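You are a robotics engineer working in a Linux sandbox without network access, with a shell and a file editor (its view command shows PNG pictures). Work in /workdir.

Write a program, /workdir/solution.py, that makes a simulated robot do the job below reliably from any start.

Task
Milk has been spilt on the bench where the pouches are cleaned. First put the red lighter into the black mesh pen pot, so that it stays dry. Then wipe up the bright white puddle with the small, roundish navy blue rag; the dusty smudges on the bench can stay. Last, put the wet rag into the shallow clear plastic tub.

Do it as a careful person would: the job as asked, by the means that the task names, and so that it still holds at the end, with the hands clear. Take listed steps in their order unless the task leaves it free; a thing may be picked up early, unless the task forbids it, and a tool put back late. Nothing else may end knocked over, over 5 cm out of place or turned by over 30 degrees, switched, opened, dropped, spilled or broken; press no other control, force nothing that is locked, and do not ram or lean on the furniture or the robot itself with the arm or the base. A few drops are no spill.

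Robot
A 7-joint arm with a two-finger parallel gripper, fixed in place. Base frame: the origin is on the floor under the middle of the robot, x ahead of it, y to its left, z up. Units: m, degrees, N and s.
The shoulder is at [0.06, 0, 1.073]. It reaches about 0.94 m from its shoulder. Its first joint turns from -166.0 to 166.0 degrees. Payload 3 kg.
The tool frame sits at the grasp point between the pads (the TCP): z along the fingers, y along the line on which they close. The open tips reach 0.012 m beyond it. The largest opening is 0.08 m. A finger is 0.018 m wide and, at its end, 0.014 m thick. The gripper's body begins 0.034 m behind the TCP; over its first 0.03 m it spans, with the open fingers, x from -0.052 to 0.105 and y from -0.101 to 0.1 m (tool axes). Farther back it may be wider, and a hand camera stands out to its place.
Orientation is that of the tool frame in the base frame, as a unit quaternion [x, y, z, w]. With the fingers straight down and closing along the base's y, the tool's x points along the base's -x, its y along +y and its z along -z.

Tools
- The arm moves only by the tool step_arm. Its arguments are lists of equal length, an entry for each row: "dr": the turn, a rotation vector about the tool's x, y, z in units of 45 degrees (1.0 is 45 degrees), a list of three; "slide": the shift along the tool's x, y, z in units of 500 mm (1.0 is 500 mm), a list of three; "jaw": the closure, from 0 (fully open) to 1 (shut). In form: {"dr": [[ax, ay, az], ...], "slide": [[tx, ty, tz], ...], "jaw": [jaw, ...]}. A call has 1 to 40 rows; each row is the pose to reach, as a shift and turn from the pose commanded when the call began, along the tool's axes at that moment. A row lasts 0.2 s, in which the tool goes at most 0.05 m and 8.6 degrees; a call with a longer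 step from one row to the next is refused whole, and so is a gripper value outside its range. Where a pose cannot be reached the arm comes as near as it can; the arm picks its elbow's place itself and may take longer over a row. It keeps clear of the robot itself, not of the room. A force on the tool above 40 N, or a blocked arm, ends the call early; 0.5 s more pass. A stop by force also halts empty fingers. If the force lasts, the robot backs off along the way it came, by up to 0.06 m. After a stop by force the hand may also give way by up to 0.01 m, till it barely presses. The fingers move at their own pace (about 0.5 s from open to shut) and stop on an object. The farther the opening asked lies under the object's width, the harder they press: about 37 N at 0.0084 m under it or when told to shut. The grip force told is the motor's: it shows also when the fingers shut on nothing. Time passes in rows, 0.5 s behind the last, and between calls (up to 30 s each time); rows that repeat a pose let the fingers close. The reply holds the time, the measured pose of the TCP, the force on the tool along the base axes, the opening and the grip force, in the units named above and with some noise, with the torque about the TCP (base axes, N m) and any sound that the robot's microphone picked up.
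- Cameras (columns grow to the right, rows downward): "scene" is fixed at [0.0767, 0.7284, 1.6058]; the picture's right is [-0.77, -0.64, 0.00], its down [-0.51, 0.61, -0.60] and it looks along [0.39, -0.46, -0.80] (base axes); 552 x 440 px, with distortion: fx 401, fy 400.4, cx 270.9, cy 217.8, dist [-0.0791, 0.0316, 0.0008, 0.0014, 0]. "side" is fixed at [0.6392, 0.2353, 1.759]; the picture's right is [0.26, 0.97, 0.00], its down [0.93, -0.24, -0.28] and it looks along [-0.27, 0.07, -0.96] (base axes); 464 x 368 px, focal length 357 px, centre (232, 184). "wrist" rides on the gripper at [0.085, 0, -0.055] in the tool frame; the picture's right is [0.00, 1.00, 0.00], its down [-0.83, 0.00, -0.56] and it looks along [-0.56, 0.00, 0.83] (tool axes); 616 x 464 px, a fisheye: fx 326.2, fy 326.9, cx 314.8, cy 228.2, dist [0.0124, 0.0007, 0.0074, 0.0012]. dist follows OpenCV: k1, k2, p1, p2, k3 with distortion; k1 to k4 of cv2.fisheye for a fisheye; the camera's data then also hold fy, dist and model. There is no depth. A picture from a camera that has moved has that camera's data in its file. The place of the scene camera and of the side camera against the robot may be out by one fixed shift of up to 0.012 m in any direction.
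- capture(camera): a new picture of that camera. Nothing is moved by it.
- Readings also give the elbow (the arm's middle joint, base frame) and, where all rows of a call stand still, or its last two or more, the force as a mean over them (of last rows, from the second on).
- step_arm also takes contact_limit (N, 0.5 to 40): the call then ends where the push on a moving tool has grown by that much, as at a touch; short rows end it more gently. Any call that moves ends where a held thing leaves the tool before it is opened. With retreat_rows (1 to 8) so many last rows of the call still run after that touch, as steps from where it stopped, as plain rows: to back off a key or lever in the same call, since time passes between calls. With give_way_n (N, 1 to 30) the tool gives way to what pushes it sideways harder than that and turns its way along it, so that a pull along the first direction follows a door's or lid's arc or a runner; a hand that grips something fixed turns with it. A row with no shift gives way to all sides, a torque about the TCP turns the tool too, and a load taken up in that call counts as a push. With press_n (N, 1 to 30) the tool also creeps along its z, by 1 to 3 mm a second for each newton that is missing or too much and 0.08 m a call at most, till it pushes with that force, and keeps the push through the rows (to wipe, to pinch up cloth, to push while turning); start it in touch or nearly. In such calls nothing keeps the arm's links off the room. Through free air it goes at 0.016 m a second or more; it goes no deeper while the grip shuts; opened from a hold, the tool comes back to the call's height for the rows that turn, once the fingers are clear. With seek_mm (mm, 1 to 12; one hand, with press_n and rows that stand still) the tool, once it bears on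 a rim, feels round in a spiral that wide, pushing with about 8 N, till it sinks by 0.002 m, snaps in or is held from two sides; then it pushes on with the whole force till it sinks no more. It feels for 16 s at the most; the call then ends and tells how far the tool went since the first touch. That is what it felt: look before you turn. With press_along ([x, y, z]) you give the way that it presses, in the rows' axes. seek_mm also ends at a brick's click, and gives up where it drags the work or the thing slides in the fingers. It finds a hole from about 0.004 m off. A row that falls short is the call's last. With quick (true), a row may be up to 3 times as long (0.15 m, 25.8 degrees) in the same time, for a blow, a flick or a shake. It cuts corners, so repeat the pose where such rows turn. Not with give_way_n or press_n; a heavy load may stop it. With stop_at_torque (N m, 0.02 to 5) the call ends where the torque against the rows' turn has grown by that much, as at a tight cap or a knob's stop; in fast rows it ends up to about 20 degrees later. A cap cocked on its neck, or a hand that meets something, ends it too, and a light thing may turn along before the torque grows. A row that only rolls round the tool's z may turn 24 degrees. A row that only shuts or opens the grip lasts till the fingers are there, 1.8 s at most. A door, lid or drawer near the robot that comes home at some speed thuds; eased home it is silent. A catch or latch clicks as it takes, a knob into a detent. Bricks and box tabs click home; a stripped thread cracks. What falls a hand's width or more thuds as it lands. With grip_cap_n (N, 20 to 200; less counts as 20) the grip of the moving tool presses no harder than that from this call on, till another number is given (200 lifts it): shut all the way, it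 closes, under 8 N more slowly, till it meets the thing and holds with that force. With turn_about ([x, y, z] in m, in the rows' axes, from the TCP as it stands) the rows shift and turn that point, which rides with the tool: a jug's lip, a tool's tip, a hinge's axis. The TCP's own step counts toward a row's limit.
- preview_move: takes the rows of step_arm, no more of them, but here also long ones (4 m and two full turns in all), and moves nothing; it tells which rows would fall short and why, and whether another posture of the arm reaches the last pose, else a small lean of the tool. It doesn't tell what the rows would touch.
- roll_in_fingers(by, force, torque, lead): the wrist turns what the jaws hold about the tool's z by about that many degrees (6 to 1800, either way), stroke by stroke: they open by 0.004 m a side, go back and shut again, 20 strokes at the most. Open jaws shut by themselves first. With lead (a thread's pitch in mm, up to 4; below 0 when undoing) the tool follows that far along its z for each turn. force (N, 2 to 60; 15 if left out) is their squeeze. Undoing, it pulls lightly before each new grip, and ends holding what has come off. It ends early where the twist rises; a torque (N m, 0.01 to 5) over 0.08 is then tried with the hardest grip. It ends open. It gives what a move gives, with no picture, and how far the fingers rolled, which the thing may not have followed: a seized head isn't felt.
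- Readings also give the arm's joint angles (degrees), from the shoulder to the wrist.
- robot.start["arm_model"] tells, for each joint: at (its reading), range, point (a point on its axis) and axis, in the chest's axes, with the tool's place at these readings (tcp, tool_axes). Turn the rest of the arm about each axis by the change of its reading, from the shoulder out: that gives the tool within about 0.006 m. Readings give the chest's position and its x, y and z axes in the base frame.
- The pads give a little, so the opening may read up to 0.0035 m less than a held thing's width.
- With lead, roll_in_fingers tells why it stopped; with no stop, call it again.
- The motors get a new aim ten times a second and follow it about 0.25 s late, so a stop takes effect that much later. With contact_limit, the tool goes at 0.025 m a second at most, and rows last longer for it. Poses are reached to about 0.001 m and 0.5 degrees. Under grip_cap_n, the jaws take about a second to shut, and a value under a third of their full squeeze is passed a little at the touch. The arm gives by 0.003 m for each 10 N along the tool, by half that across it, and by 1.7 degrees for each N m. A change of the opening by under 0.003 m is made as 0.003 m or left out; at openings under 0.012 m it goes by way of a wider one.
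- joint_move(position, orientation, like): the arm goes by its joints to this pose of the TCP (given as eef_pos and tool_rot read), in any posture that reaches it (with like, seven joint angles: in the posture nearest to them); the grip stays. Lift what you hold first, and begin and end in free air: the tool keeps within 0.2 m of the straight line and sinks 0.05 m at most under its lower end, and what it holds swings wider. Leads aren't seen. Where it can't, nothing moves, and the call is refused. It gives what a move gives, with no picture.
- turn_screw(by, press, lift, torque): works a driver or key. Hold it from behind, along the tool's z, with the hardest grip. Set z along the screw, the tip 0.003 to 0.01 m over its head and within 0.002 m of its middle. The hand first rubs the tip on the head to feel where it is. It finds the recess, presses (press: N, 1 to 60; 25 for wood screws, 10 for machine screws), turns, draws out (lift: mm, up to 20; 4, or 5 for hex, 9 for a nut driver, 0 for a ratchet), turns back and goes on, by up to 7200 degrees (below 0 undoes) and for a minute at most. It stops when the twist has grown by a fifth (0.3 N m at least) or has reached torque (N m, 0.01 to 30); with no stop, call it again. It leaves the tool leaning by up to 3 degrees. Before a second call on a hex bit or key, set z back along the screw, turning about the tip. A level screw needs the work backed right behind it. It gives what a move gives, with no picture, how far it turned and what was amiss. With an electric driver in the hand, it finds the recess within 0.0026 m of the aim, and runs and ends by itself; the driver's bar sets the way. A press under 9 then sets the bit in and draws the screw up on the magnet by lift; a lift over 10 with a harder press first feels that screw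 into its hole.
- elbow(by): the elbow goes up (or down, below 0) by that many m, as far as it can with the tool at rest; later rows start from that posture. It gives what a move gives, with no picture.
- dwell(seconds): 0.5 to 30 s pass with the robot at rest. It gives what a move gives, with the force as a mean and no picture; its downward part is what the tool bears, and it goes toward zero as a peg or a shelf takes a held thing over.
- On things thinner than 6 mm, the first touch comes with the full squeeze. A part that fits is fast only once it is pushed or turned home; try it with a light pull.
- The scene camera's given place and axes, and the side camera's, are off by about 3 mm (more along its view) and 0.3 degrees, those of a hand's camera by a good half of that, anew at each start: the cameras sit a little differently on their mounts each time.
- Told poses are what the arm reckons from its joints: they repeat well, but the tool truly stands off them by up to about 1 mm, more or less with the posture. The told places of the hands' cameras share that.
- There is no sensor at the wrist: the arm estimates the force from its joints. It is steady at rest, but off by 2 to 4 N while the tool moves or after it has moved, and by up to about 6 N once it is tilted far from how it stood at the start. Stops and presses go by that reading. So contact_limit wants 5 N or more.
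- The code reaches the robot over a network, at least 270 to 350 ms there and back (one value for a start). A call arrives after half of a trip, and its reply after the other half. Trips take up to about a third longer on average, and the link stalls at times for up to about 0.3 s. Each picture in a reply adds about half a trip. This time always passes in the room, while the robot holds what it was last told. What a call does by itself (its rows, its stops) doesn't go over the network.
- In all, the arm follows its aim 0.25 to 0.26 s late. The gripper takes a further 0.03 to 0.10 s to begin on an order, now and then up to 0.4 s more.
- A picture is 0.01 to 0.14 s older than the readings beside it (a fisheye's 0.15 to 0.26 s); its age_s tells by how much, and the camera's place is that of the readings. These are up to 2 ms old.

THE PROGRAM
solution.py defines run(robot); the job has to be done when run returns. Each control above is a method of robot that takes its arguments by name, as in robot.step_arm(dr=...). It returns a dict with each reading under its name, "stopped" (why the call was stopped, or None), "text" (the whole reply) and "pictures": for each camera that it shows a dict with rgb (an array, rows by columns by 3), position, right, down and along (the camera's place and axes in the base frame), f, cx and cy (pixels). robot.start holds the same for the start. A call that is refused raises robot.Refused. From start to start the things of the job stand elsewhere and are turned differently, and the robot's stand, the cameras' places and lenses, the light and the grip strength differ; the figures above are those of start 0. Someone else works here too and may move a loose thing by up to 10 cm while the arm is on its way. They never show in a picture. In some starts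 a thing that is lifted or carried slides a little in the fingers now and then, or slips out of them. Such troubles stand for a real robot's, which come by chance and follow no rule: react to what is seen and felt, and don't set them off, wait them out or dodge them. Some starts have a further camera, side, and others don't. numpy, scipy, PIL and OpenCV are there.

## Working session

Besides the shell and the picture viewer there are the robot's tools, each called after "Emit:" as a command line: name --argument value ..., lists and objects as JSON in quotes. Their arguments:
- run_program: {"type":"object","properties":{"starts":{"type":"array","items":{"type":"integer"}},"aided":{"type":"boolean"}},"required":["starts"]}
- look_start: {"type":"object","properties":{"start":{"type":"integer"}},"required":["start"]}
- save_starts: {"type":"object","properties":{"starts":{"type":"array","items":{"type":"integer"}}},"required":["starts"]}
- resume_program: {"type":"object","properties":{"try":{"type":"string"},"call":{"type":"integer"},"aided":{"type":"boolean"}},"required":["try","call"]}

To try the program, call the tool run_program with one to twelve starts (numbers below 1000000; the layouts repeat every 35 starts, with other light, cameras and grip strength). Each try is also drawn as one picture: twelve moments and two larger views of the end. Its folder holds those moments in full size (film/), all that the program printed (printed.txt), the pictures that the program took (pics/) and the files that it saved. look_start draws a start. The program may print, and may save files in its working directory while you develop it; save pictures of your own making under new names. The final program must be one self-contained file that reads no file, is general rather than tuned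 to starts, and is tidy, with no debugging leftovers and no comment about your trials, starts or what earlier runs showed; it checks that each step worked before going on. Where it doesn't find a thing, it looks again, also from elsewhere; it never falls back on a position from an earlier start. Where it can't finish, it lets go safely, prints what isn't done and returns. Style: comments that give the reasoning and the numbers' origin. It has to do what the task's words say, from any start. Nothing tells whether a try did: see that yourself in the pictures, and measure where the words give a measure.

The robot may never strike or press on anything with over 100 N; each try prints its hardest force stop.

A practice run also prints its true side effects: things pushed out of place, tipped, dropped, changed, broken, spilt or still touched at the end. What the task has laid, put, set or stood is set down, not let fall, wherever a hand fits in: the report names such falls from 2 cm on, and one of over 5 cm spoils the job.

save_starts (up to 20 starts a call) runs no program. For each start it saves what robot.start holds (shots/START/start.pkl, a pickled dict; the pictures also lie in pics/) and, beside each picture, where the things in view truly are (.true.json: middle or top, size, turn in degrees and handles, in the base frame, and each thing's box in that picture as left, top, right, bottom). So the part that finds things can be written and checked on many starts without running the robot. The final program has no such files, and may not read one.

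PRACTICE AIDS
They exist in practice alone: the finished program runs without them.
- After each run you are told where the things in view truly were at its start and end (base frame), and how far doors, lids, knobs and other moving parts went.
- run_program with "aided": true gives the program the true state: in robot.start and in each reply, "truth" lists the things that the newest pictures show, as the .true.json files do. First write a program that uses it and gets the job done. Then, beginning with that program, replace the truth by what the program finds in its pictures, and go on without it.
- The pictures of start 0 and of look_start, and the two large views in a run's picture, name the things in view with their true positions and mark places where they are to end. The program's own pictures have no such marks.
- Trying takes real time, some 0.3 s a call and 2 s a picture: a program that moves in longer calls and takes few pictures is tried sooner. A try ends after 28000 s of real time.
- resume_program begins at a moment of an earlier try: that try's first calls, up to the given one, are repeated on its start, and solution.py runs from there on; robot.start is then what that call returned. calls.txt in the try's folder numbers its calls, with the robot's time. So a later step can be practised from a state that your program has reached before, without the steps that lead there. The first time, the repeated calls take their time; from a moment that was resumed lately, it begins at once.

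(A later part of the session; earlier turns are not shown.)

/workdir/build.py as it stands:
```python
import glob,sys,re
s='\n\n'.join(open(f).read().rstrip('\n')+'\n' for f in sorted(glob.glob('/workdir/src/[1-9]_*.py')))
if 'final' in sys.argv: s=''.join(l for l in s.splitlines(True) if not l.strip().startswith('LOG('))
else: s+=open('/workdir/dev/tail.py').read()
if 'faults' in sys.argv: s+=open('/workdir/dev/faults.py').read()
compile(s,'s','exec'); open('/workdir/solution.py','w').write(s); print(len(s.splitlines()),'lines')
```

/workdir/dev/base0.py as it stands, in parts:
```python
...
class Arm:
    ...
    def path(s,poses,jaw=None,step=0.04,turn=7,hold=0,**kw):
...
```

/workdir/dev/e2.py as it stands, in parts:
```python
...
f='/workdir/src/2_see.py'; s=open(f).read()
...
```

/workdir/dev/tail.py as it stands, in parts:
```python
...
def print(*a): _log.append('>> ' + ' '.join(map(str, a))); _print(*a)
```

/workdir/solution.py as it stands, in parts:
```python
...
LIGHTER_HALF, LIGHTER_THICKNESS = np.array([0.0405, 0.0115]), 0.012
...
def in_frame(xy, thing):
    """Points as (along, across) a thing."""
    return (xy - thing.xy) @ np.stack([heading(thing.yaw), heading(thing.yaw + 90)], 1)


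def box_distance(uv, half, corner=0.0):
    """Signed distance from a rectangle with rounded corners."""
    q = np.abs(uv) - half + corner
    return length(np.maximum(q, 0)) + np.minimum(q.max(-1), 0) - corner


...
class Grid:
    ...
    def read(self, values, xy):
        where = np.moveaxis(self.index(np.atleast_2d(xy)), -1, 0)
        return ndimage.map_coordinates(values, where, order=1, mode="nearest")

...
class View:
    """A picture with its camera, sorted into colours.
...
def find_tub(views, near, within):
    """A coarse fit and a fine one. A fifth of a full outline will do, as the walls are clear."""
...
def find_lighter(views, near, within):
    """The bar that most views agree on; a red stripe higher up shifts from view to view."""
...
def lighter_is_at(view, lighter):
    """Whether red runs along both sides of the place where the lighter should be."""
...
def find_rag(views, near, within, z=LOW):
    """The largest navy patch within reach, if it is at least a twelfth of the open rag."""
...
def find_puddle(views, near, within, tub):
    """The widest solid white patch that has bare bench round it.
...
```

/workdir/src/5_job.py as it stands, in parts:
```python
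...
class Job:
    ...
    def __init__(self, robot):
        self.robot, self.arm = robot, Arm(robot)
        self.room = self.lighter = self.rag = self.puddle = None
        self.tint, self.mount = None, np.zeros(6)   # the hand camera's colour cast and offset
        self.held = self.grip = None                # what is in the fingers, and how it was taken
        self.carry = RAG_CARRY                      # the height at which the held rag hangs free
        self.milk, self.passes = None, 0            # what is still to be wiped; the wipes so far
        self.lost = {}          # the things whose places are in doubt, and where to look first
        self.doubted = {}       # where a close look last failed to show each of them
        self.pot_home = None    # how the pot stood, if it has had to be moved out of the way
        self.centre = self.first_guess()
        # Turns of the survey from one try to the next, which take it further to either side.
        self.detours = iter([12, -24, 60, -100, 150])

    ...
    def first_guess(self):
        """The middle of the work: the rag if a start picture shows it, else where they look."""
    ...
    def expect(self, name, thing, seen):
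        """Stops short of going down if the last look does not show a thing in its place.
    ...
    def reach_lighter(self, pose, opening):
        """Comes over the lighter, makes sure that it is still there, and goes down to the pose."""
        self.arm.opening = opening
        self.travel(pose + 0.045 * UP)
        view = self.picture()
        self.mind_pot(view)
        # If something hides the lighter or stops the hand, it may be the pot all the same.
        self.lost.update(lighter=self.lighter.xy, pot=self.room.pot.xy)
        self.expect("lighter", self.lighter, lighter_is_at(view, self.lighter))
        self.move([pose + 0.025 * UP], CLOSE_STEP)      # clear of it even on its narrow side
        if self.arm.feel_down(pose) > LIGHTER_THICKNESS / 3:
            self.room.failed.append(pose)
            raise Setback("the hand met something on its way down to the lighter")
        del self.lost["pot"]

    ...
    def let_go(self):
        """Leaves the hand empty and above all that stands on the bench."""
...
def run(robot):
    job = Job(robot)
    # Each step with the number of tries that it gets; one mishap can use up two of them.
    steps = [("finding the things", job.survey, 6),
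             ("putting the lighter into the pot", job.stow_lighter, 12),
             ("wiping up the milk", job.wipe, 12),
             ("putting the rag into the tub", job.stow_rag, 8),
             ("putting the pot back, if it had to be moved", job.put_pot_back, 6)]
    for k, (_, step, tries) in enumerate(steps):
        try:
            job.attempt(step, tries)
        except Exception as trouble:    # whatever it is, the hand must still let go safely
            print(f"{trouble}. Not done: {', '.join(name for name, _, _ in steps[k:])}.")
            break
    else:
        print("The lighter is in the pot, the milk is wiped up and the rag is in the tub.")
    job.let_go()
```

View /workdir/dev/c63.png

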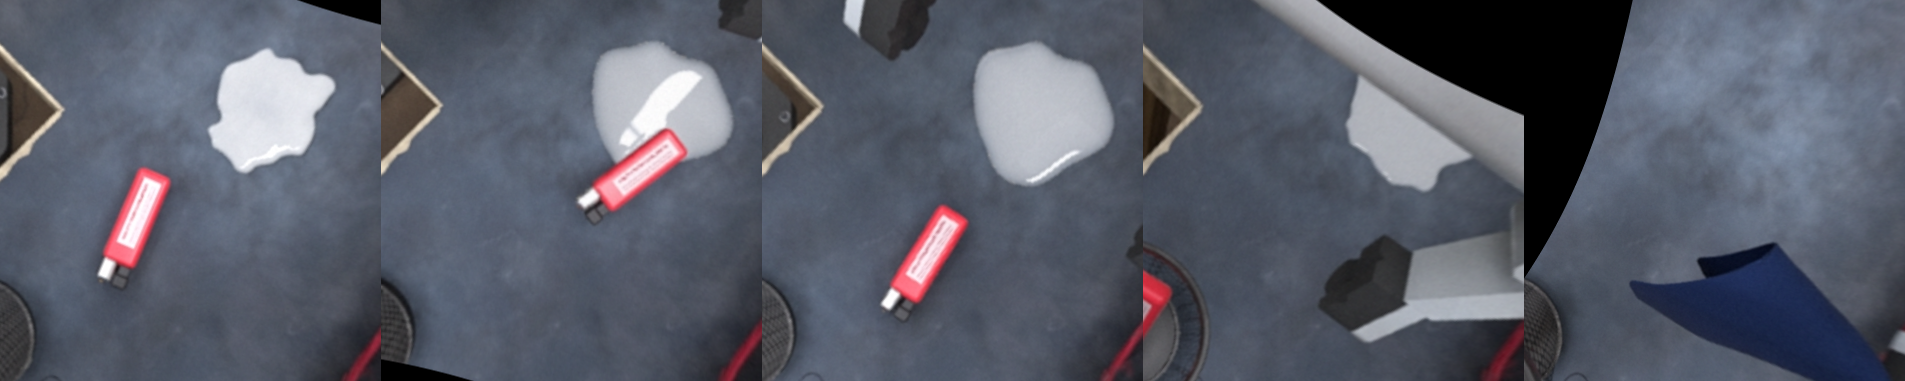

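```bash
cd /workdir && python - <<'E'
p='src/5_job.py'; s=open(p).read()
def rep(a,b):
    global s
    assert s.count(a)==1,(a,s.count(a)); s=s.replace(a,b)
rep('''        self.centre = self.first_guess()
''','''        self.wetted = False     # whether the lighter has been seen lying in the milk
        self.centre = self.first_guess()
''')
rep('''        self.expect("lighter", self.lighter, lighter_is_at(view, self.lighter))
''','''        self.expect("lighter", self.lighter, lighter_is_at(view, self.lighter))
        to_milk = box_distance(in_frame(self.puddle.points, self.lighter), LIGHTER_HALF).min()
        self.wetted |= to_milk < 0.003      # both outlines are known to a pixel or two
''')
rep('''    job.let_go()
''','''    if job.wetted:
        print("Not done: keeping the lighter dry. It was found lying in the milk.")
    job.let_go()
''')
open(p,'w').write(s)
E
python build.py final && diff dev/solution_033.py solution.py; awk 'length>100' solution.py | wc -l
sed -n 505,527p solution.py
echo used:; (ls runs | sed 's/.*start//'; ls shots 2>/dev/null; ls -d start* look* 2>/dev/null | sed 's/[a-z_]*//g') | grep -E '^[0-9]+$' | sort -n | uniq | tr '\n' ' '
cat > dev/wet.py <<'E'
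import sys,glob,json,importlib.util,numpy as np,cv2
sp=importlib.util.spec_from_file_location('S','/workdir/solution.py'); S=importlib.util.module_from_spec(sp); sp.loader.exec_module(S)
def load(f):
    d=json.load(open(f[:-4]+'.json')); d['rgb']=cv2.imread(f)[...,::-1].copy(); d['position']=np.array(d['position']); return S.View(d)
for d in sorted(glob.glob(f'/workdir/runs/{sys.argv[1]}_*'),key=lambda s:int(s.split('start')[1])):
    V=[load(f) for f in sorted(glob.glob(d+'/pics/*wrist.png'))][1:]
    rag=S.find_rag(V[:7],np.array([.55,.58]),.2)
    tub=S.find_tub(V[:7],rag.xy,S.SURVEYED); pud=S.find_puddle(V[:7],rag.xy,S.SURVEYED,tub)
    L=[S.find_lighter(V[:7],rag.xy,S.SURVEYED)]+[S.find_lighter([v],v.eye[:2],.15) for v in V[7:-3]]
    print(d.split('start')[1],[round(1000*S.box_distance(S.in_frame(pud.points,l),S.LIGHTER_HALF).min()) for l in L if l],flush=True)
E
echo; python dev/wet.py 033
```

```text
1783 lines
1280a1281
>         self.wetted = False     # whether the lighter has been seen lying in the milk
1537a1539,1540
>         to_milk = box_distance(in_frame(self.puddle.points, self.lighter), LIGHTER_HALF).min()
>         self.wetted |= to_milk < 0.003      # both outlines are known to a pixel or two
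1777a1781,1782
>     if job.wetted:
>         print("Not done: keeping the lighter dry. It was found lying in the milk.")
0


def find_puddle(views, near, within, tub):
    """The widest solid white patch that has bare bench round it.

    Dust is speckled and lets the bench's blue through, chalk is narrow, and the glare
    in the tub and the white cloths further back are not ringed by bench. The ring is read
    from 6 to 16 mm out, past the blur; what is over 0.16 m across is no spill for this rag.
    """
    grid = Grid(near, within, 0.002)
    white, bench = (mosaic(views, name, grid, BENCH, "uncovered") for name in ("white", "bench"))
    best, widest = None, 0.018      # the least inner radius of a puddle
    for blob in grid.blobs(white > 0.6, 6e-4):
        points = grid.xy[blob]
        ring = morph(blob, cv2.MORPH_DILATE, 8) & ~morph(blob, cv2.MORPH_DILATE, 3)
        width = grid.depth(blob).max() * np.nan_to_num(bench[ring]).mean()
        if (width > widest and np.ptp(points, axis=0).max() < 0.16
                and within_reach(points).all()
                and box_distance(in_frame(points.mean(0), tub), TUB_HALF) > 0):
            best, widest = grid.patch(blob), width
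    return best


used:
0 1 2 3 4 5 6 7 8 9 10 11 12 13 14 15 16 17 18 19 20 21 22 23 24 25 26 27 28 29 30 31 32 33 34 35 36 37 38 39 40 41 42 43 44 45 46 47 48 49 50 51 52 53 54 55 56 57 58 59 60 61 62 63 64 65 66 70 71 72 73 74 75 76 77 78 79 80 81 82 83 84 85 86 87 88 89 94 97 99 105 106 108 109 110 111 112 114 117 119 121 122 132 142 145 147 148 153 167 
32 [33, 33, 223, 223, 105, 340]
33 [55, 54, 61, 59]
34 [55, 55]
61 [64, 64, 47, 46]
63 [78, 78, 40, -11, -11, -11, -11, 43, 44]
65 [104, 103]
66 [90, 88, 80, 80]
142 [21, 20, 63, 64]
145 [30, 33, 37, 37, 37]
147 [79, 75, 368, 329]
148 [40, 36, 427]
153 [34, 112, 113, 112, 110, 363]
```

```bash
cd /workdir && diff dev/solution_033.py solution.py; python -c "import ast;ast.parse(open('solution.py').read());print('parses')"; grep -nE "LOG|open\(|imread|imwrite|pickle|truth" solution.py; md5sum solution.py; cp solution.py dev/solution_034.py; cp -r src dev/src_034; ls runs | cut -c1-3 | uniq | tail -2
```

```text
1280a1281
>         self.wetted = False     # whether the lighter has been seen lying in the milk
1537a1539,1540
>         to_milk = box_distance(in_frame(self.puddle.points, self.lighter), LIGHTER_HALF).min()
>         self.wetted |= to_milk < 0.003      # both outlines are known to a pixel or two
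1777a1781,1782
>     if job.wetted:
>         print("Not done: keeping the lighter dry. It was found lying in the milk.")
parses
d44277f777a75a352442426bc83463b3  solution.py
032
033
```

Emit:
run_program --starts '[700,703,706,709,712,715,718,721,724,727,730,733]'

```text
start 700: the program ran to its end; ended at 176 s after 63 calls; force stops 0; side effects: none; picture: runs/034_start700/film.png
truly, at the start (base frame, m): gas lighter middle [0.365, 0.572, 0.766], turned -165.0 degrees; pen pot middle [0.479, 0.381, 0.809], turned 44.0 degrees; navy wiping rag middle [0.524, 0.543, 0.761], its own corners [[0.46, 0.507, 0.761], [0.503, 0.469, 0.761], [0.603, 0.532, 0.761], [0.523, 0.618, 0.761]], 100% lying open; clear plastic tub middle [0.66, 0.185, 0.782], turned -142.0 degrees; tailor's chalk middle [0.464, 0.465, 0.763], turned 35.0 degrees
truly, at the end (base frame, m): gas lighter middle [0.47, 0.377, 0.803], turned 180.0 degrees; pen pot middle [0.478, 0.381, 0.809], turned 44.0 degrees; navy wiping rag middle [0.657, 0.183, 0.771], its own corners [[0.602, 0.159, 0.77], [0.646, 0.153, 0.765], [0.722, 0.204, 0.765], [0.669, 0.184, 0.765]], 36% lying open; clear plastic tub middle [0.66, 0.185, 0.782], turned -142.0 degrees; wooden toggle middle [0.742, 0.106, 0.762], turned -45.0 degrees; slim red pouch middle [0.813, 0.4, 0.818]; small toothbrush for seams middle [0.728, 0.065, 0.764], turned -45.0 degrees; deep teal pouch middle [0.718, 0.481, 0.87]; slim red pouch middle [0.813, 0.4, 0.779]; tape roll on its spool middle [0.998, 0.041, 0.842], turned 172.0 degrees; shallow teal pouch middle [0.755, 0.556, 0.82]; tailor's chalk middle [0.464, 0.465, 0.763], turned 35.0 degrees; slim red pouch middle [0.745, 0.585, 0.778]; tape dispenser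 middle [1.022, 0.027, 0.805], turned -45.0 degrees; teal plastic cup middle [1.027, -0.01, 0.831], turned -45.0 degrees
truly, parts that move: lighter key slides from 0 (shut) to 5 (open) mm: -0 at the start, -0 to -0 on the way, -0 at the end; spray trigger turns from 0 (shut) to 20 (open) degrees: -0 at the start, -0 to -0 on the way, -0 at the end
some milk is left; trying again
The lighter is in the pot, the milk is wiped up and the rag is in the tub.

start 703: the program ran to its end; ended at 143 s after 55 calls; force stops 0; side effects: none; picture: runs/034_start703/film.png
truly, at the start (base frame, m): gas lighter middle [0.472, 0.525, 0.766], turned 35.0 degrees; pen pot middle [0.596, 0.398, 0.809], turned -150.0 degrees; navy wiping rag middle [0.631, 0.578, 0.761], its own corners [[0.566, 0.542, 0.761], [0.61, 0.504, 0.761], [0.709, 0.567, 0.761], [0.63, 0.654, 0.761]], 100% lying open; clear plastic tub middle [0.747, 0.25, 0.782], turned 111.0 degrees
truly, at the end (base frame, m): gas lighter middle [0.596, 0.398, 0.796], turned 91.0 degrees; pen pot middle [0.597, 0.398, 0.809], turned -150.0 degrees; navy wiping rag middle [0.751, 0.248, 0.773], its own corners [[0.762, 0.19, 0.784], [0.777, 0.196, 0.775], [0.744, 0.283, 0.765], [0.732, 0.269, 0.765]], 44% lying open; clear plastic tub middle [0.747, 0.25, 0.782], turned 111.0 degrees; deep teal pouch middle [0.824, 0.517, 0.87]; slim red pouch middle [0.919, 0.435, 0.818]; wooden toggle middle [0.849, 0.141, 0.762], turned -45.0 degrees; small toothbrush for seams middle [0.834, 0.1, 0.764], turned -45.0 degrees; slim red pouch middle [0.919, 0.435, 0.779]; tailor's chalk middle [0.571, 0.5, 0.763], turned 35.0 degrees; shallow teal pouch middle [0.861, 0.591, 0.82]; slim red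 pouch middle [0.851, 0.62, 0.778]
truly, parts that move: lighter key slides from 0 (shut) to 5 (open) mm: -0 at the start, -0 to -0 on the way, -0 at the end; spray trigger turns from 0 (shut) to 20 (open) degrees: -0 at the start, -0 to -0 on the way, -0 at the end
The lighter is in the pot, the milk is wiped up and the rag is in the tub.

start 706: the program ran to its end; ended at 181 s after 64 calls; force stops 0; side effects: none; picture: runs/034_start706/film.png
truly, at the start (base frame, m): gas lighter middle [0.445, 0.537, 0.766], turned 162.0 degrees; pen pot middle [0.503, 0.391, 0.809], turned 53.0 degrees; navy wiping rag middle [0.63, 0.579, 0.761], its own corners [[0.566, 0.542, 0.761], [0.61, 0.504, 0.761], [0.709, 0.567, 0.761], [0.629, 0.654, 0.761]], 100% lying open; clear plastic tub middle [0.698, 0.306, 0.782], turned 26.0 degrees; small toothbrush for seams middle [0.834, 0.1, 0.764], turned -45.0 degrees
truly, at the end (base frame, m): gas lighter middle [0.493, 0.39, 0.804], turned 83.0 degrees; pen pot middle [0.503, 0.389, 0.809], turned 53.0 degrees; navy wiping rag middle [0.694, 0.31, 0.776], its own corners [[0.638, 0.31, 0.765], [0.639, 0.287, 0.788], [0.736, 0.327, 0.77], [0.722, 0.328, 0.765]], 35% lying open; clear plastic tub middle [0.698, 0.306, 0.782], turned 26.0 degrees; deep teal pouch middle [0.824, 0.517, 0.87]; wooden toggle middle [0.848, 0.142, 0.762], turned -45.0 degrees; slim red pouch middle [0.919, 0.435, 0.818]; small toothbrush for seams middle [0.834, 0.1, 0.764], turned -45.0 degrees; slim red pouch middle [0.919, 0.435, 0.779]; tailor's chalk middle [0.57, 0.5, 0.763], turned 35.0 degrees; shallow teal pouch middle [0.861, 0.591, 0.82]; slim red pouch middle [0.851, 0.62, 0.778]
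truly, parts that move: lighter key slides from 0 (shut) to 5 (open) mm: -0 at the start, -0 to -0 on the way, -0 at the end; spray trigger turns from 0 (shut) to 20 (open) degrees: -0 at the start, -0 to -0 on the way, -0 at the end
some milk is left; trying again
The lighter is in the pot, the milk is wiped up and the rag is in the tub.

start 709: the program ran to its end; ended at 184 s after 68 calls; force stops 0; side effects: none; picture: runs/034_start709/film.png
truly, at the start (base frame, m): gas lighter middle [0.479, 0.542, 0.766], turned -167.0 degrees; pen pot middle [0.429, 0.4, 0.809], turned -134.0 degrees; navy wiping rag middle [0.595, 0.543, 0.761], its own corners [[0.531, 0.506, 0.761], [0.574, 0.468, 0.761], [0.673, 0.532, 0.761], [0.594, 0.618, 0.761]], 100% lying open; clear plastic tub middle [0.637, 0.38, 0.782], turned -56.0 degrees
truly, at the end (base frame, m): gas lighter middle [0.424, 0.412, 0.804], turned 150.0 degrees; pen pot middle [0.429, 0.4, 0.809], turned -134.0 degrees; navy wiping rag middle [0.642, 0.378, 0.777], its own corners [[0.591, 0.387, 0.782], [0.62, 0.345, 0.797], [0.656, 0.354, 0.765], [0.676, 0.382, 0.798]], 32% lying open; clear plastic tub middle [0.637, 0.38, 0.782], turned -56.0 degrees; deep teal pouch middle [0.789, 0.481, 0.87]; tailor's chalk middle [0.535, 0.465, 0.763], turned 35.0 degrees; slim red pouch middle [0.884, 0.399, 0.818]; slim red pouch middle [0.884, 0.399, 0.779]; shallow teal pouch middle [0.826, 0.555, 0.82]; wooden toggle middle [0.813, 0.106, 0.762], turned -45.0 degrees; slim red pouch middle [0.816, 0.584, 0.778]; small toothbrush for seams middle [0.798, 0.064, 0.764], turned -45.0 degrees; narrow teal pouch middle [0.778, 0.718, 0.81]
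truly, parts that move: lighter key slides from 0 (shut) to 5 (open) mm: -0 at the start, -0 to -0 on the way, -0 at the end
The lighter is in the pot, the milk is wiped up and the rag is in the tub.

start 712: the program ran to its end; ended at 155 s after 55 calls; force stops 0; side effects: none; picture: runs/034_start712/film.png
truly, at the start (base frame, m): gas lighter middle [0.407, 0.595, 0.766], turned -180.0 degrees; pen pot middle [0.55, 0.447, 0.809], turned 112.0 degrees; navy wiping rag middle [0.595, 0.614, 0.761], its own corners [[0.531, 0.577, 0.761], [0.574, 0.539, 0.761], [0.673, 0.602, 0.761], [0.594, 0.689, 0.761]], 100% lying open; clear plastic tub middle [0.697, 0.254, 0.782], turned 59.0 degrees; lighter key middle [0.443, 0.601, 0.766], slid to -0.0 (shut 0.0, open 0.005)
truly, at the end (base frame, m): gas lighter middle [0.542, 0.447, 0.802], turned 170.0 degrees; pen pot middle [0.55, 0.447, 0.809], turned 112.0 degrees; navy wiping rag middle [0.685, 0.253, 0.775], its own corners [[0.638, 0.218, 0.797], [0.675, 0.2, 0.78], [0.732, 0.296, 0.765], [0.706, 0.274, 0.765]], 41% lying open; clear plastic tub middle [0.697, 0.254, 0.782], turned 59.0 degrees; wooden toggle middle [0.813, 0.177, 0.762], turned -45.0 degrees; deep teal pouch middle [0.789, 0.552, 0.87]; small toothbrush for seams middle [0.798, 0.135, 0.764], turned -45.0 degrees; slim red pouch middle [0.884, 0.47, 0.818]; slim red pouch middle [0.884, 0.47, 0.779]; tailor's chalk middle [0.535, 0.535, 0.763], turned 35.0 degrees; shallow teal pouch middle [0.826, 0.626, 0.82]; slim red pouch middle [0.816, 0.655, 0.778]
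truly, parts that move: lighter key slides from 0 (shut) to 5 (open) mm: -0 at the start, -0 to -0 on the way, -0 at the end; spray trigger turns from 0 (shut) to 20 (open) degrees: -0 at the start, -0 to -0 on the way, -0 at the end
The lighter is in the pot, the milk is wiped up and the rag is in the tub.

start 715: the program ran to its end; ended at 153 s after 55 calls; force stops 0; side effects: none; picture: runs/034_start715/film.png
truly, at the start (base frame, m): gas lighter middle [0.475, 0.632, 0.766], turned -128.0 degrees; pen pot middle [0.562, 0.329, 0.809], turned -136.0 degrees; navy wiping rag middle [0.595, 0.614, 0.761], its own corners [[0.531, 0.577, 0.761], [0.574, 0.539, 0.761], [0.673, 0.602, 0.761], [0.594, 0.689, 0.761]], 100% lying open; clear plastic tub middle [0.735, 0.321, 0.782], turned -82.0 degrees
truly, at the end (base frame, m): gas lighter middle [0.562, 0.328, 0.795], turned -156.0 degrees; pen pot middle [0.562, 0.329, 0.809], turned -136.0 degrees; navy wiping rag middle [0.735, 0.317, 0.774], its own corners [[0.726, 0.258, 0.783], [0.765, 0.263, 0.795], [0.737, 0.354, 0.765], [0.72, 0.362, 0.765]], 48% lying open; clear plastic tub middle [0.735, 0.321, 0.782], turned -82.0 degrees; deep teal pouch middle [0.789, 0.552, 0.87]; slim red pouch middle [0.884, 0.47, 0.818]; wooden toggle middle [0.813, 0.177, 0.762], turned -45.0 degrees; slim red pouch middle [0.884, 0.47, 0.779]; small toothbrush for seams middle [0.798, 0.135, 0.764], turned -45.0 degrees; tailor's chalk middle [0.535, 0.535, 0.763], turned 35.0 degrees; shallow teal pouch middle [0.826, 0.626, 0.82]; slim red pouch middle [0.816, 0.655, 0.778]
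truly, parts that move: lighter key slides from 0 (shut) to 5 (open) mm: -0 at the start, -0 to -0 on the way, -0 at the end; spray trigger turns from 0 (shut) to 20 (open) degrees: -0 at the start, -0 to -0 on the way, -0 at the end
The lighter is in the pot, the milk is wiped up and the rag is in the tub.

start 718: the program ran to its end; ended at 198 s after 75 calls; force stops 0; side effects: none; picture: runs/034_start718/film.png
truly, at the start (base frame, m): gas lighter middle [0.386, 0.516, 0.766], turned 137.0 degrees; pen pot middle [0.449, 0.398, 0.809], turned 142.0 degrees; navy wiping rag middle [0.595, 0.543, 0.761], its own corners [[0.531, 0.506, 0.761], [0.574, 0.468, 0.761], [0.673, 0.532, 0.761], [0.594, 0.618, 0.761]], 100% lying open; clear plastic tub middle [0.713, 0.322, 0.782], turned 106.0 degrees; grey-lined red pouch middle [0.098, 0.815, 0.847]; lighter key middle [0.416, 0.496, 0.766], slid to -0.0 (shut 0.0, open 0.005); cord end middle [0.158, 0.778, 0.762], turned 22.0 degrees
truly, at the end (base frame, m): gas lighter middle [0.437, 0.394, 0.804], turned 169.0 degrees; pen pot middle [0.449, 0.398, 0.809], turned 142.0 degrees; navy wiping rag middle [0.711, 0.322, 0.774], its own corners [[0.693, 0.269, 0.765], [0.735, 0.286, 0.765], [0.734, 0.373, 0.799], [0.708, 0.337, 0.765]], 45% lying open; clear plastic tub middle [0.713, 0.322, 0.782], turned 106.0 degrees; deep teal pouch middle [0.789, 0.481, 0.87]; slim red pouch middle [0.884, 0.399, 0.818]; tailor's chalk middle [0.535, 0.465, 0.763], turned 35.0 degrees; slim red pouch middle [0.884, 0.399, 0.779]; shallow teal pouch middle [0.826, 0.555, 0.82]; wooden toggle middle [0.813, 0.106, 0.762], turned -45.0 degrees; slim red pouch middle [0.816, 0.584, 0.778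]; small toothbrush for seams middle [0.798, 0.064, 0.764], turned -45.0 degrees; narrow teal pouch middle [0.778, 0.718, 0.81]
truly, parts that move: lighter key slides from 0 (shut) to 5 (open) mm: -0 at the start, -0 to -0 on the way, -0 at the end; spray trigger turns from 0 (shut) to 20 (open) degrees: -0 at the start, -0 to -0 on the way, -0 at the end
the lighter is not in the fingers; trying again
the lighter is not to be seen where it was; trying again
The lighter is in the pot, the milk is wiped up and the rag is in the tub.

start 721: the program ran to its end; ended at 145 s after 55 calls; force stops 0; side effects: none; picture: runs/034_start721/film.png
truly, at the start (base frame, m): gas lighter middle [0.35, 0.484, 0.766], turned 72.0 degrees; pen pot middle [0.509, 0.389, 0.809], turned -103.0 degrees; navy wiping rag middle [0.56, 0.578, 0.761], its own corners [[0.496, 0.542, 0.761], [0.539, 0.504, 0.761], [0.638, 0.567, 0.761], [0.559, 0.654, 0.761]], 100% lying open; clear plastic tub middle [0.731, 0.273, 0.782], turned -71.0 degrees
truly, at the end (base frame, m): gas lighter middle [0.515, 0.397, 0.803], turned 76.0 degrees; pen pot middle [0.509, 0.389, 0.809], turned -103.0 degrees; navy wiping rag middle [0.736, 0.274, 0.778], its own corners [[0.716, 0.216, 0.78], [0.759, 0.218, 0.771], [0.72, 0.318, 0.765], [0.717, 0.302, 0.765]], 37% lying open; clear plastic tub middle [0.731, 0.273, 0.782], turned -71.0 degrees; deep teal pouch middle [0.753, 0.517, 0.87]; slim red pouch middle [0.848, 0.435, 0.818]; wooden toggle middle [0.778, 0.141, 0.762], turned -45.0 degrees; lighter key middle [0.517, 0.38, 0.771], slid to -0.0 (shut 0.0, open 0.005); slim red pouch middle [0.848, 0.435, 0.779]; small toothbrush for seams middle [0.763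, 0.1, 0.764], turned -45.0 degrees; shallow teal pouch middle [0.791, 0.591, 0.82]; tailor's chalk middle [0.5, 0.5, 0.763], turned 35.0 degrees; slim red pouch middle [0.78, 0.62, 0.778]; tape roll on its spool middle [1.034, 0.076, 0.842], turned 172.0 degrees
truly, parts that move: lighter key slides from 0 (shut) to 5 (open) mm: -0 at the start, -0 to -0 on the way, -0 at the end; spray trigger turns from 0 (shut) to 20 (open) degrees: -0 at the start, -0 to -0 on the way, -0 at the end
The lighter is in the pot, the milk is wiped up and the rag is in the tub.

start 724: the program ran to its end; ended at 260 s after 108 calls; force stops 0; side effects: none; picture: runs/034_start724/film.png
truly, at the start (base frame, m): gas lighter middle [0.432, 0.665, 0.766], turned -118.0 degrees; pen pot middle [0.353, 0.577, 0.809], turned -6.0 degrees; navy wiping rag middle [0.56, 0.649, 0.761], its own corners [[0.495, 0.613, 0.761], [0.539, 0.575, 0.761], [0.638, 0.638, 0.761], [0.559, 0.725, 0.761]], 100% lying open; clear plastic tub middle [0.628, 0.48, 0.782], turned -59.0 degrees
truly, at the end (base frame, m): gas lighter middle [0.354, 0.577, 0.795], turned 132.0 degrees; pen pot middle [0.353, 0.577, 0.809], turned -6.0 degrees; navy wiping rag middle [0.631, 0.478, 0.775], its own corners [[0.625, 0.42, 0.768], [0.649, 0.436, 0.765], [0.642, 0.524, 0.777], [0.618, 0.523, 0.765]], 38% lying open; clear plastic tub middle [0.628, 0.48, 0.782], turned -59.0 degrees; deep teal pouch middle [0.753, 0.588, 0.87]; tailor's chalk middle [0.5, 0.571, 0.763], turned 35.0 degrees; shallow teal pouch middle [0.79, 0.662, 0.82]; slim red pouch middle [0.848, 0.506, 0.818]; lighter key middle [0.376, 0.561, 0.771], slid to -0.0 (shut 0.0, open 0.005); slim red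 pouch middle [0.848, 0.506, 0.779]; slim red pouch middle [0.78, 0.691, 0.778]; narrow teal pouch middle [0.742, 0.824, 0.81]; black-lined red pouch middle [0.415, 0.829, 0.828]; wooden toggle middle [0.778, 0.212, 0.762], turned -45.0 degrees
truly, parts that move: spray trigger turns from 0 (shut) to 20 (open) degrees: -0 at the start, -0 to -0 on the way, -0 at the end; lighter key slides from 0 (shut) to 5 (open) mm: -0 at the start, -0 to -0 on the way, -0 at the end
the lighter is not to be seen where it was; trying again
the lighter is not in the fingers; trying again
some milk is left; trying again
The lighter is in the pot, the milk is wiped up and the rag is in the tub.

start 727: the program ran to its end; ended at 248 s after 88 calls; force stops 0; side effects: none; picture: runs/034_start727/film.png
truly, at the start (base frame, m): gas lighter middle [0.406, 0.714, 0.766], turned 106.0 degrees; pen pot middle [0.436, 0.508, 0.809], turned 2.0 degrees; navy wiping rag middle [0.631, 0.578, 0.761], its own corners [[0.566, 0.542, 0.761], [0.61, 0.504, 0.761], [0.709, 0.567, 0.761], [0.63, 0.654, 0.761]], 100% lying open; clear plastic tub middle [0.685, 0.415, 0.782], turned 164.0 degrees
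truly, at the end (base frame, m): gas lighter middle [0.442, 0.503, 0.804], turned 28.0 degrees; pen pot middle [0.436, 0.509, 0.809], turned 2.0 degrees; navy wiping rag middle [0.687, 0.416, 0.774], its own corners [[0.636, 0.455, 0.765], [0.63, 0.399, 0.765], [0.739, 0.404, 0.765], [0.711, 0.424, 0.765]], 41% lying open; clear plastic tub middle [0.685, 0.415, 0.782], turned 164.0 degrees; deep teal pouch middle [0.824, 0.517, 0.87]; slim red pouch middle [0.919, 0.435, 0.818]; tailor's chalk middle [0.571, 0.5, 0.763], turned 35.0 degrees; slim red pouch middle [0.919, 0.435, 0.779]; shallow teal pouch middle [0.861, 0.591, 0.82]; wooden toggle middle [0.849, 0.141, 0.762], turned -45.0 degrees; slim red pouch middle [0.851, 0.62, 0.778]; lighter key middle [0.447, 0.507, 0.768], slid to -0.0 (shut 0.0, open 0.005); small toothbrush for seams middle [0.834, 0.1, 0.764], turned -45.0 degrees; narrow teal pouch middle [0.813, 0.753, 0.81]
truly, parts that move: spray trigger turns from 0 (shut) to 20 (open) degrees: -0 at the start, -0 to -0 on the way, -0 at the end; lighter key slides from 0 (shut) to 5 (open) mm: -0 at the start, -0 to -0 on the way, -0 at the end
The lighter is in the pot, the milk is wiped up and the rag is in the tub.

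start 730: the program ran to its end; ended at 175 s after 62 calls; force stops 0; side effects: none; picture: runs/034_start730/film.png
truly, at the start (base frame, m): gas lighter middle [0.355, 0.557, 0.766], turned -135.0 degrees; pen pot middle [0.459, 0.429, 0.809], turned 83.0 degrees; navy wiping rag middle [0.524, 0.614, 0.761], its own corners [[0.46, 0.577, 0.761], [0.503, 0.539, 0.761], [0.603, 0.603, 0.761], [0.523, 0.689, 0.761]], 100% lying open; clear plastic tub middle [0.632, 0.311, 0.782], turned 0.0 degrees
truly, at the end (base frame, m): gas lighter middle [0.451, 0.423, 0.802], turned -139.0 degrees; pen pot middle [0.459, 0.429, 0.809], turned 83.0 degrees; navy wiping rag middle [0.635, 0.314, 0.775], its own corners [[0.571, 0.302, 0.765], [0.581, 0.289, 0.765], [0.685, 0.312, 0.765], [0.677, 0.318, 0.765]], 41% lying open; clear plastic tub middle [0.632, 0.311, 0.782], turned 0.0 degrees; wooden toggle middle [0.742, 0.177, 0.762], turned -45.0 degrees; deep teal pouch middle [0.718, 0.552, 0.87]; slim red pouch middle [0.813, 0.47, 0.818]; small toothbrush for seams middle [0.728, 0.135, 0.764], turned -45.0 degrees; slim red pouch middle [0.813, 0.47, 0.779]; shallow teal pouch middle [0.755, 0.626, 0.82]; tailor's chalk middle [0.464, 0.535, 0.763], turned 35.0 degrees; slim red pouch middle [0.745, 0.655, 0.778]
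truly, parts that move: lighter key slides from 0 (shut) to 5 (open) mm: -0 at the start, -0 to -0 on the way, -0 at the end; spray trigger turns from 0 (shut) to 20 (open) degrees: -0 at the start, -0 to -0 on the way, -0 at the end
some milk is left; trying again
The lighter is in the pot, the milk is wiped up and the rag is in the tub.

start 733: the program ran to its end; ended at 183 s after 68 calls; force stops 0; side effects: none; picture: runs/034_start733/film.png
truly, at the start (base frame, m): gas lighter middle [0.419, 0.591, 0.766], turned -7.0 degrees; pen pot middle [0.493, 0.337, 0.809], turned -49.0 degrees; navy wiping rag middle [0.56, 0.578, 0.761], its own corners [[0.496, 0.542, 0.761], [0.539, 0.504, 0.761], [0.638, 0.567, 0.761], [0.559, 0.654, 0.761]], 100% lying open; clear plastic tub middle [0.664, 0.237, 0.782], turned 21.0 degrees; tailor's chalk middle [0.5, 0.5, 0.763], turned 35.0 degrees; lighter key middle [0.382, 0.59, 0.766], slid to -0.0 (shut 0.0, open 0.005)
truly, at the end (base frame, m): gas lighter middle [0.483, 0.344, 0.803], turned 152.0 degrees; pen pot middle [0.493, 0.337, 0.809], turned -49.0 degrees; navy wiping rag middle [0.662, 0.241, 0.772], its own corners [[0.6, 0.232, 0.787], [0.623, 0.195, 0.768], [0.722, 0.238, 0.778], [0.692, 0.251, 0.765]], 50% lying open; clear plastic tub middle [0.664, 0.237, 0.782], turned 21.0 degrees; wooden toggle middle [0.778, 0.141, 0.762], turned -45.0 degrees; small toothbrush for seams middle [0.763, 0.1, 0.764], turned -45.0 degrees; slim red pouch middle [0.848, 0.435, 0.818]; deep teal pouch middle [0.753, 0.517, 0.87]; slim red pouch middle [0.848, 0.435, 0.779]; tailor's chalk middle [0.5, 0.5, 0.763], turned 35.0 degrees; shallow teal pouch middle [0.791, 0.591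, 0.82]
truly, parts that move: lighter key slides from 0 (shut) to 5 (open) mm: -0 at the start, -0 to -0 on the way, -0 at the end; spray trigger turns from 0 (shut) to 20 (open) degrees: -0 at the start, -0 to -0 on the way, -0 at the end
The lighter is in the pot, the milk is wiped up and the rag is in the tub.
```

```bash
cd /workdir && python dev/verify.py 034; python - <<'E'
import cv2,numpy as np,glob,os
for s in (718,724):
    fs=sorted(glob.glob(f'runs/034_start{s}/pics/*wrist.png'))[5:]
    T=[]
    for f in fs:
        t=cv2.resize(cv2.imread(f),(308,232),interpolation=cv2.INTER_AREA); cv2.putText(t,os.path.basename(f)[:3],(3,16),0,.55,(0,255,255),2); T.append(t)
    while len(T)%6: T.append(T[0]*0)
    cv2.imwrite(f'dev/sheet{s}.png',np.vstack([np.hstack(T[i:i+6]) for i in range(0,len(T),6)]))
E
python dev/wet.py 034; for s in 718 724; do echo; echo == $s; cat runs/034_start$s/calls.txt | sed 's/ s step_arm//; s/ s capture/C/' | tr '\n' ';'; done
```

```text
700 [37, 25]
703 [104, 102, 249]
706 [50, 49]
709 [82, 85, 25, 23, 343]
712 [44, 42]
715 [93, 90, 357]
718 [26, 29, 61, 15, 14, 14, 2]
721 [88, 87, 339]
724 [93, 94, 39, 49, 49, 49, 50, 48, 49, 53, 53, 46]
727 [29, 28, 25, 24, 32, 33, 29, 28]
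730 [101, 101, 337]
733 [55, 55, 42, 41, 338]

== 718
1 3.5 s joint_move;2 3.8C;3 6.2;4 6.5C;5 8.8;6 9.2C;7 13.2;8 13.5C;9 15.6;10 15.9C;11 18.0;12 18.3C;13 20.4;14 20.7C;15 42.1;16 42.4C;17 44.0;18 45.8;19 47.4;20 48.8;21 51.4;22 53.7;23 55.1;24 55.5C;25 63.1;26 63.4C;27 65.6;28 69.0;29 70.2;30 70.5C;31 74.1;32 74.5C;33 77.3;34 77.6C;35 86.6;36 86.9C;37 88.5;38 90.5;39 92.2;40 93.7;41 99.2;42 99.5C;43 105.5;44 107.3;45 108.6;46 110.4;47 114.5;48 115.9;49 116.2C;50 124.3;51 124.5C;52 126.5;53 128.0;54 129.8;55 135.8;56 138.0;57 148.2;58 150.4;59 152.2;60 160.0;61 162.2;62 164.9;63 165.2C;64 172.4;65 172.7C;66 175.8;67 178.2;68 184.0;69 185.2;70 186.4;71 188.2;72 193.4;73 194.8;74 195.1C;75 197.6;
== 724
1 4.3 s joint_move;2 4.6C;3 7.0;4 7.4C;5 9.8;6 10.1C;7 14.4;8 14.7C;9 17.1;10 17.5C;11 19.8;12 20.1C;13 22.5;14 22.9C;15 45.9;16 46.3C;17 48.0;18 49.8;19 51.5;20 53.0;21 58.4;22 60.8;23 62.4;24 63.9;25 67.2;26 68.4;27 68.8C;28 72.2;29 72.5C;30 74.8;31 78.2;32 79.5;33 79.8C;34 83.9;35 84.2C;36 87.3;37 87.7C;38 93.1;39 93.5C;40 95.1;41 97.0;42 98.7;43 100.2;44 103.2;45 105.2;46 106.8;47 108.2;48 111.4;49 112.7;50 113.1C;51 116.5;52 116.9C;53 118.5;54 120.6;55 122.3;56 124.0;57 125.0;58 128.2;59 129.6;60 130.0C;61 133.4;62 133.7C;63 135.4;64 137.2;65 138.9;66 140.4;67 146.1;68 146.4C;69 152.5;70 154.0;71 155.5;72 157.4;73 161.6;74 162.9;75 163.3C;76 171.2;77 171.6C;78 173.6;79 175.1;80 176.9;81 179.6;82 181.8;83 192.7;84 194.9;85 196.8;86 202.4;87 204.7;88 208.2;89 208.6C;90 215.1;91 217.4;92 219.3;93 223.5;94 225.8;95 229.6;96 229.9C;97 238.6;98 238.9C;99 241.9;100 244.4;101 246.0;102 247.3;103 248.6;104 250.4;105 255.7;106 257.1;107 257.6C;108 260.2;
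```

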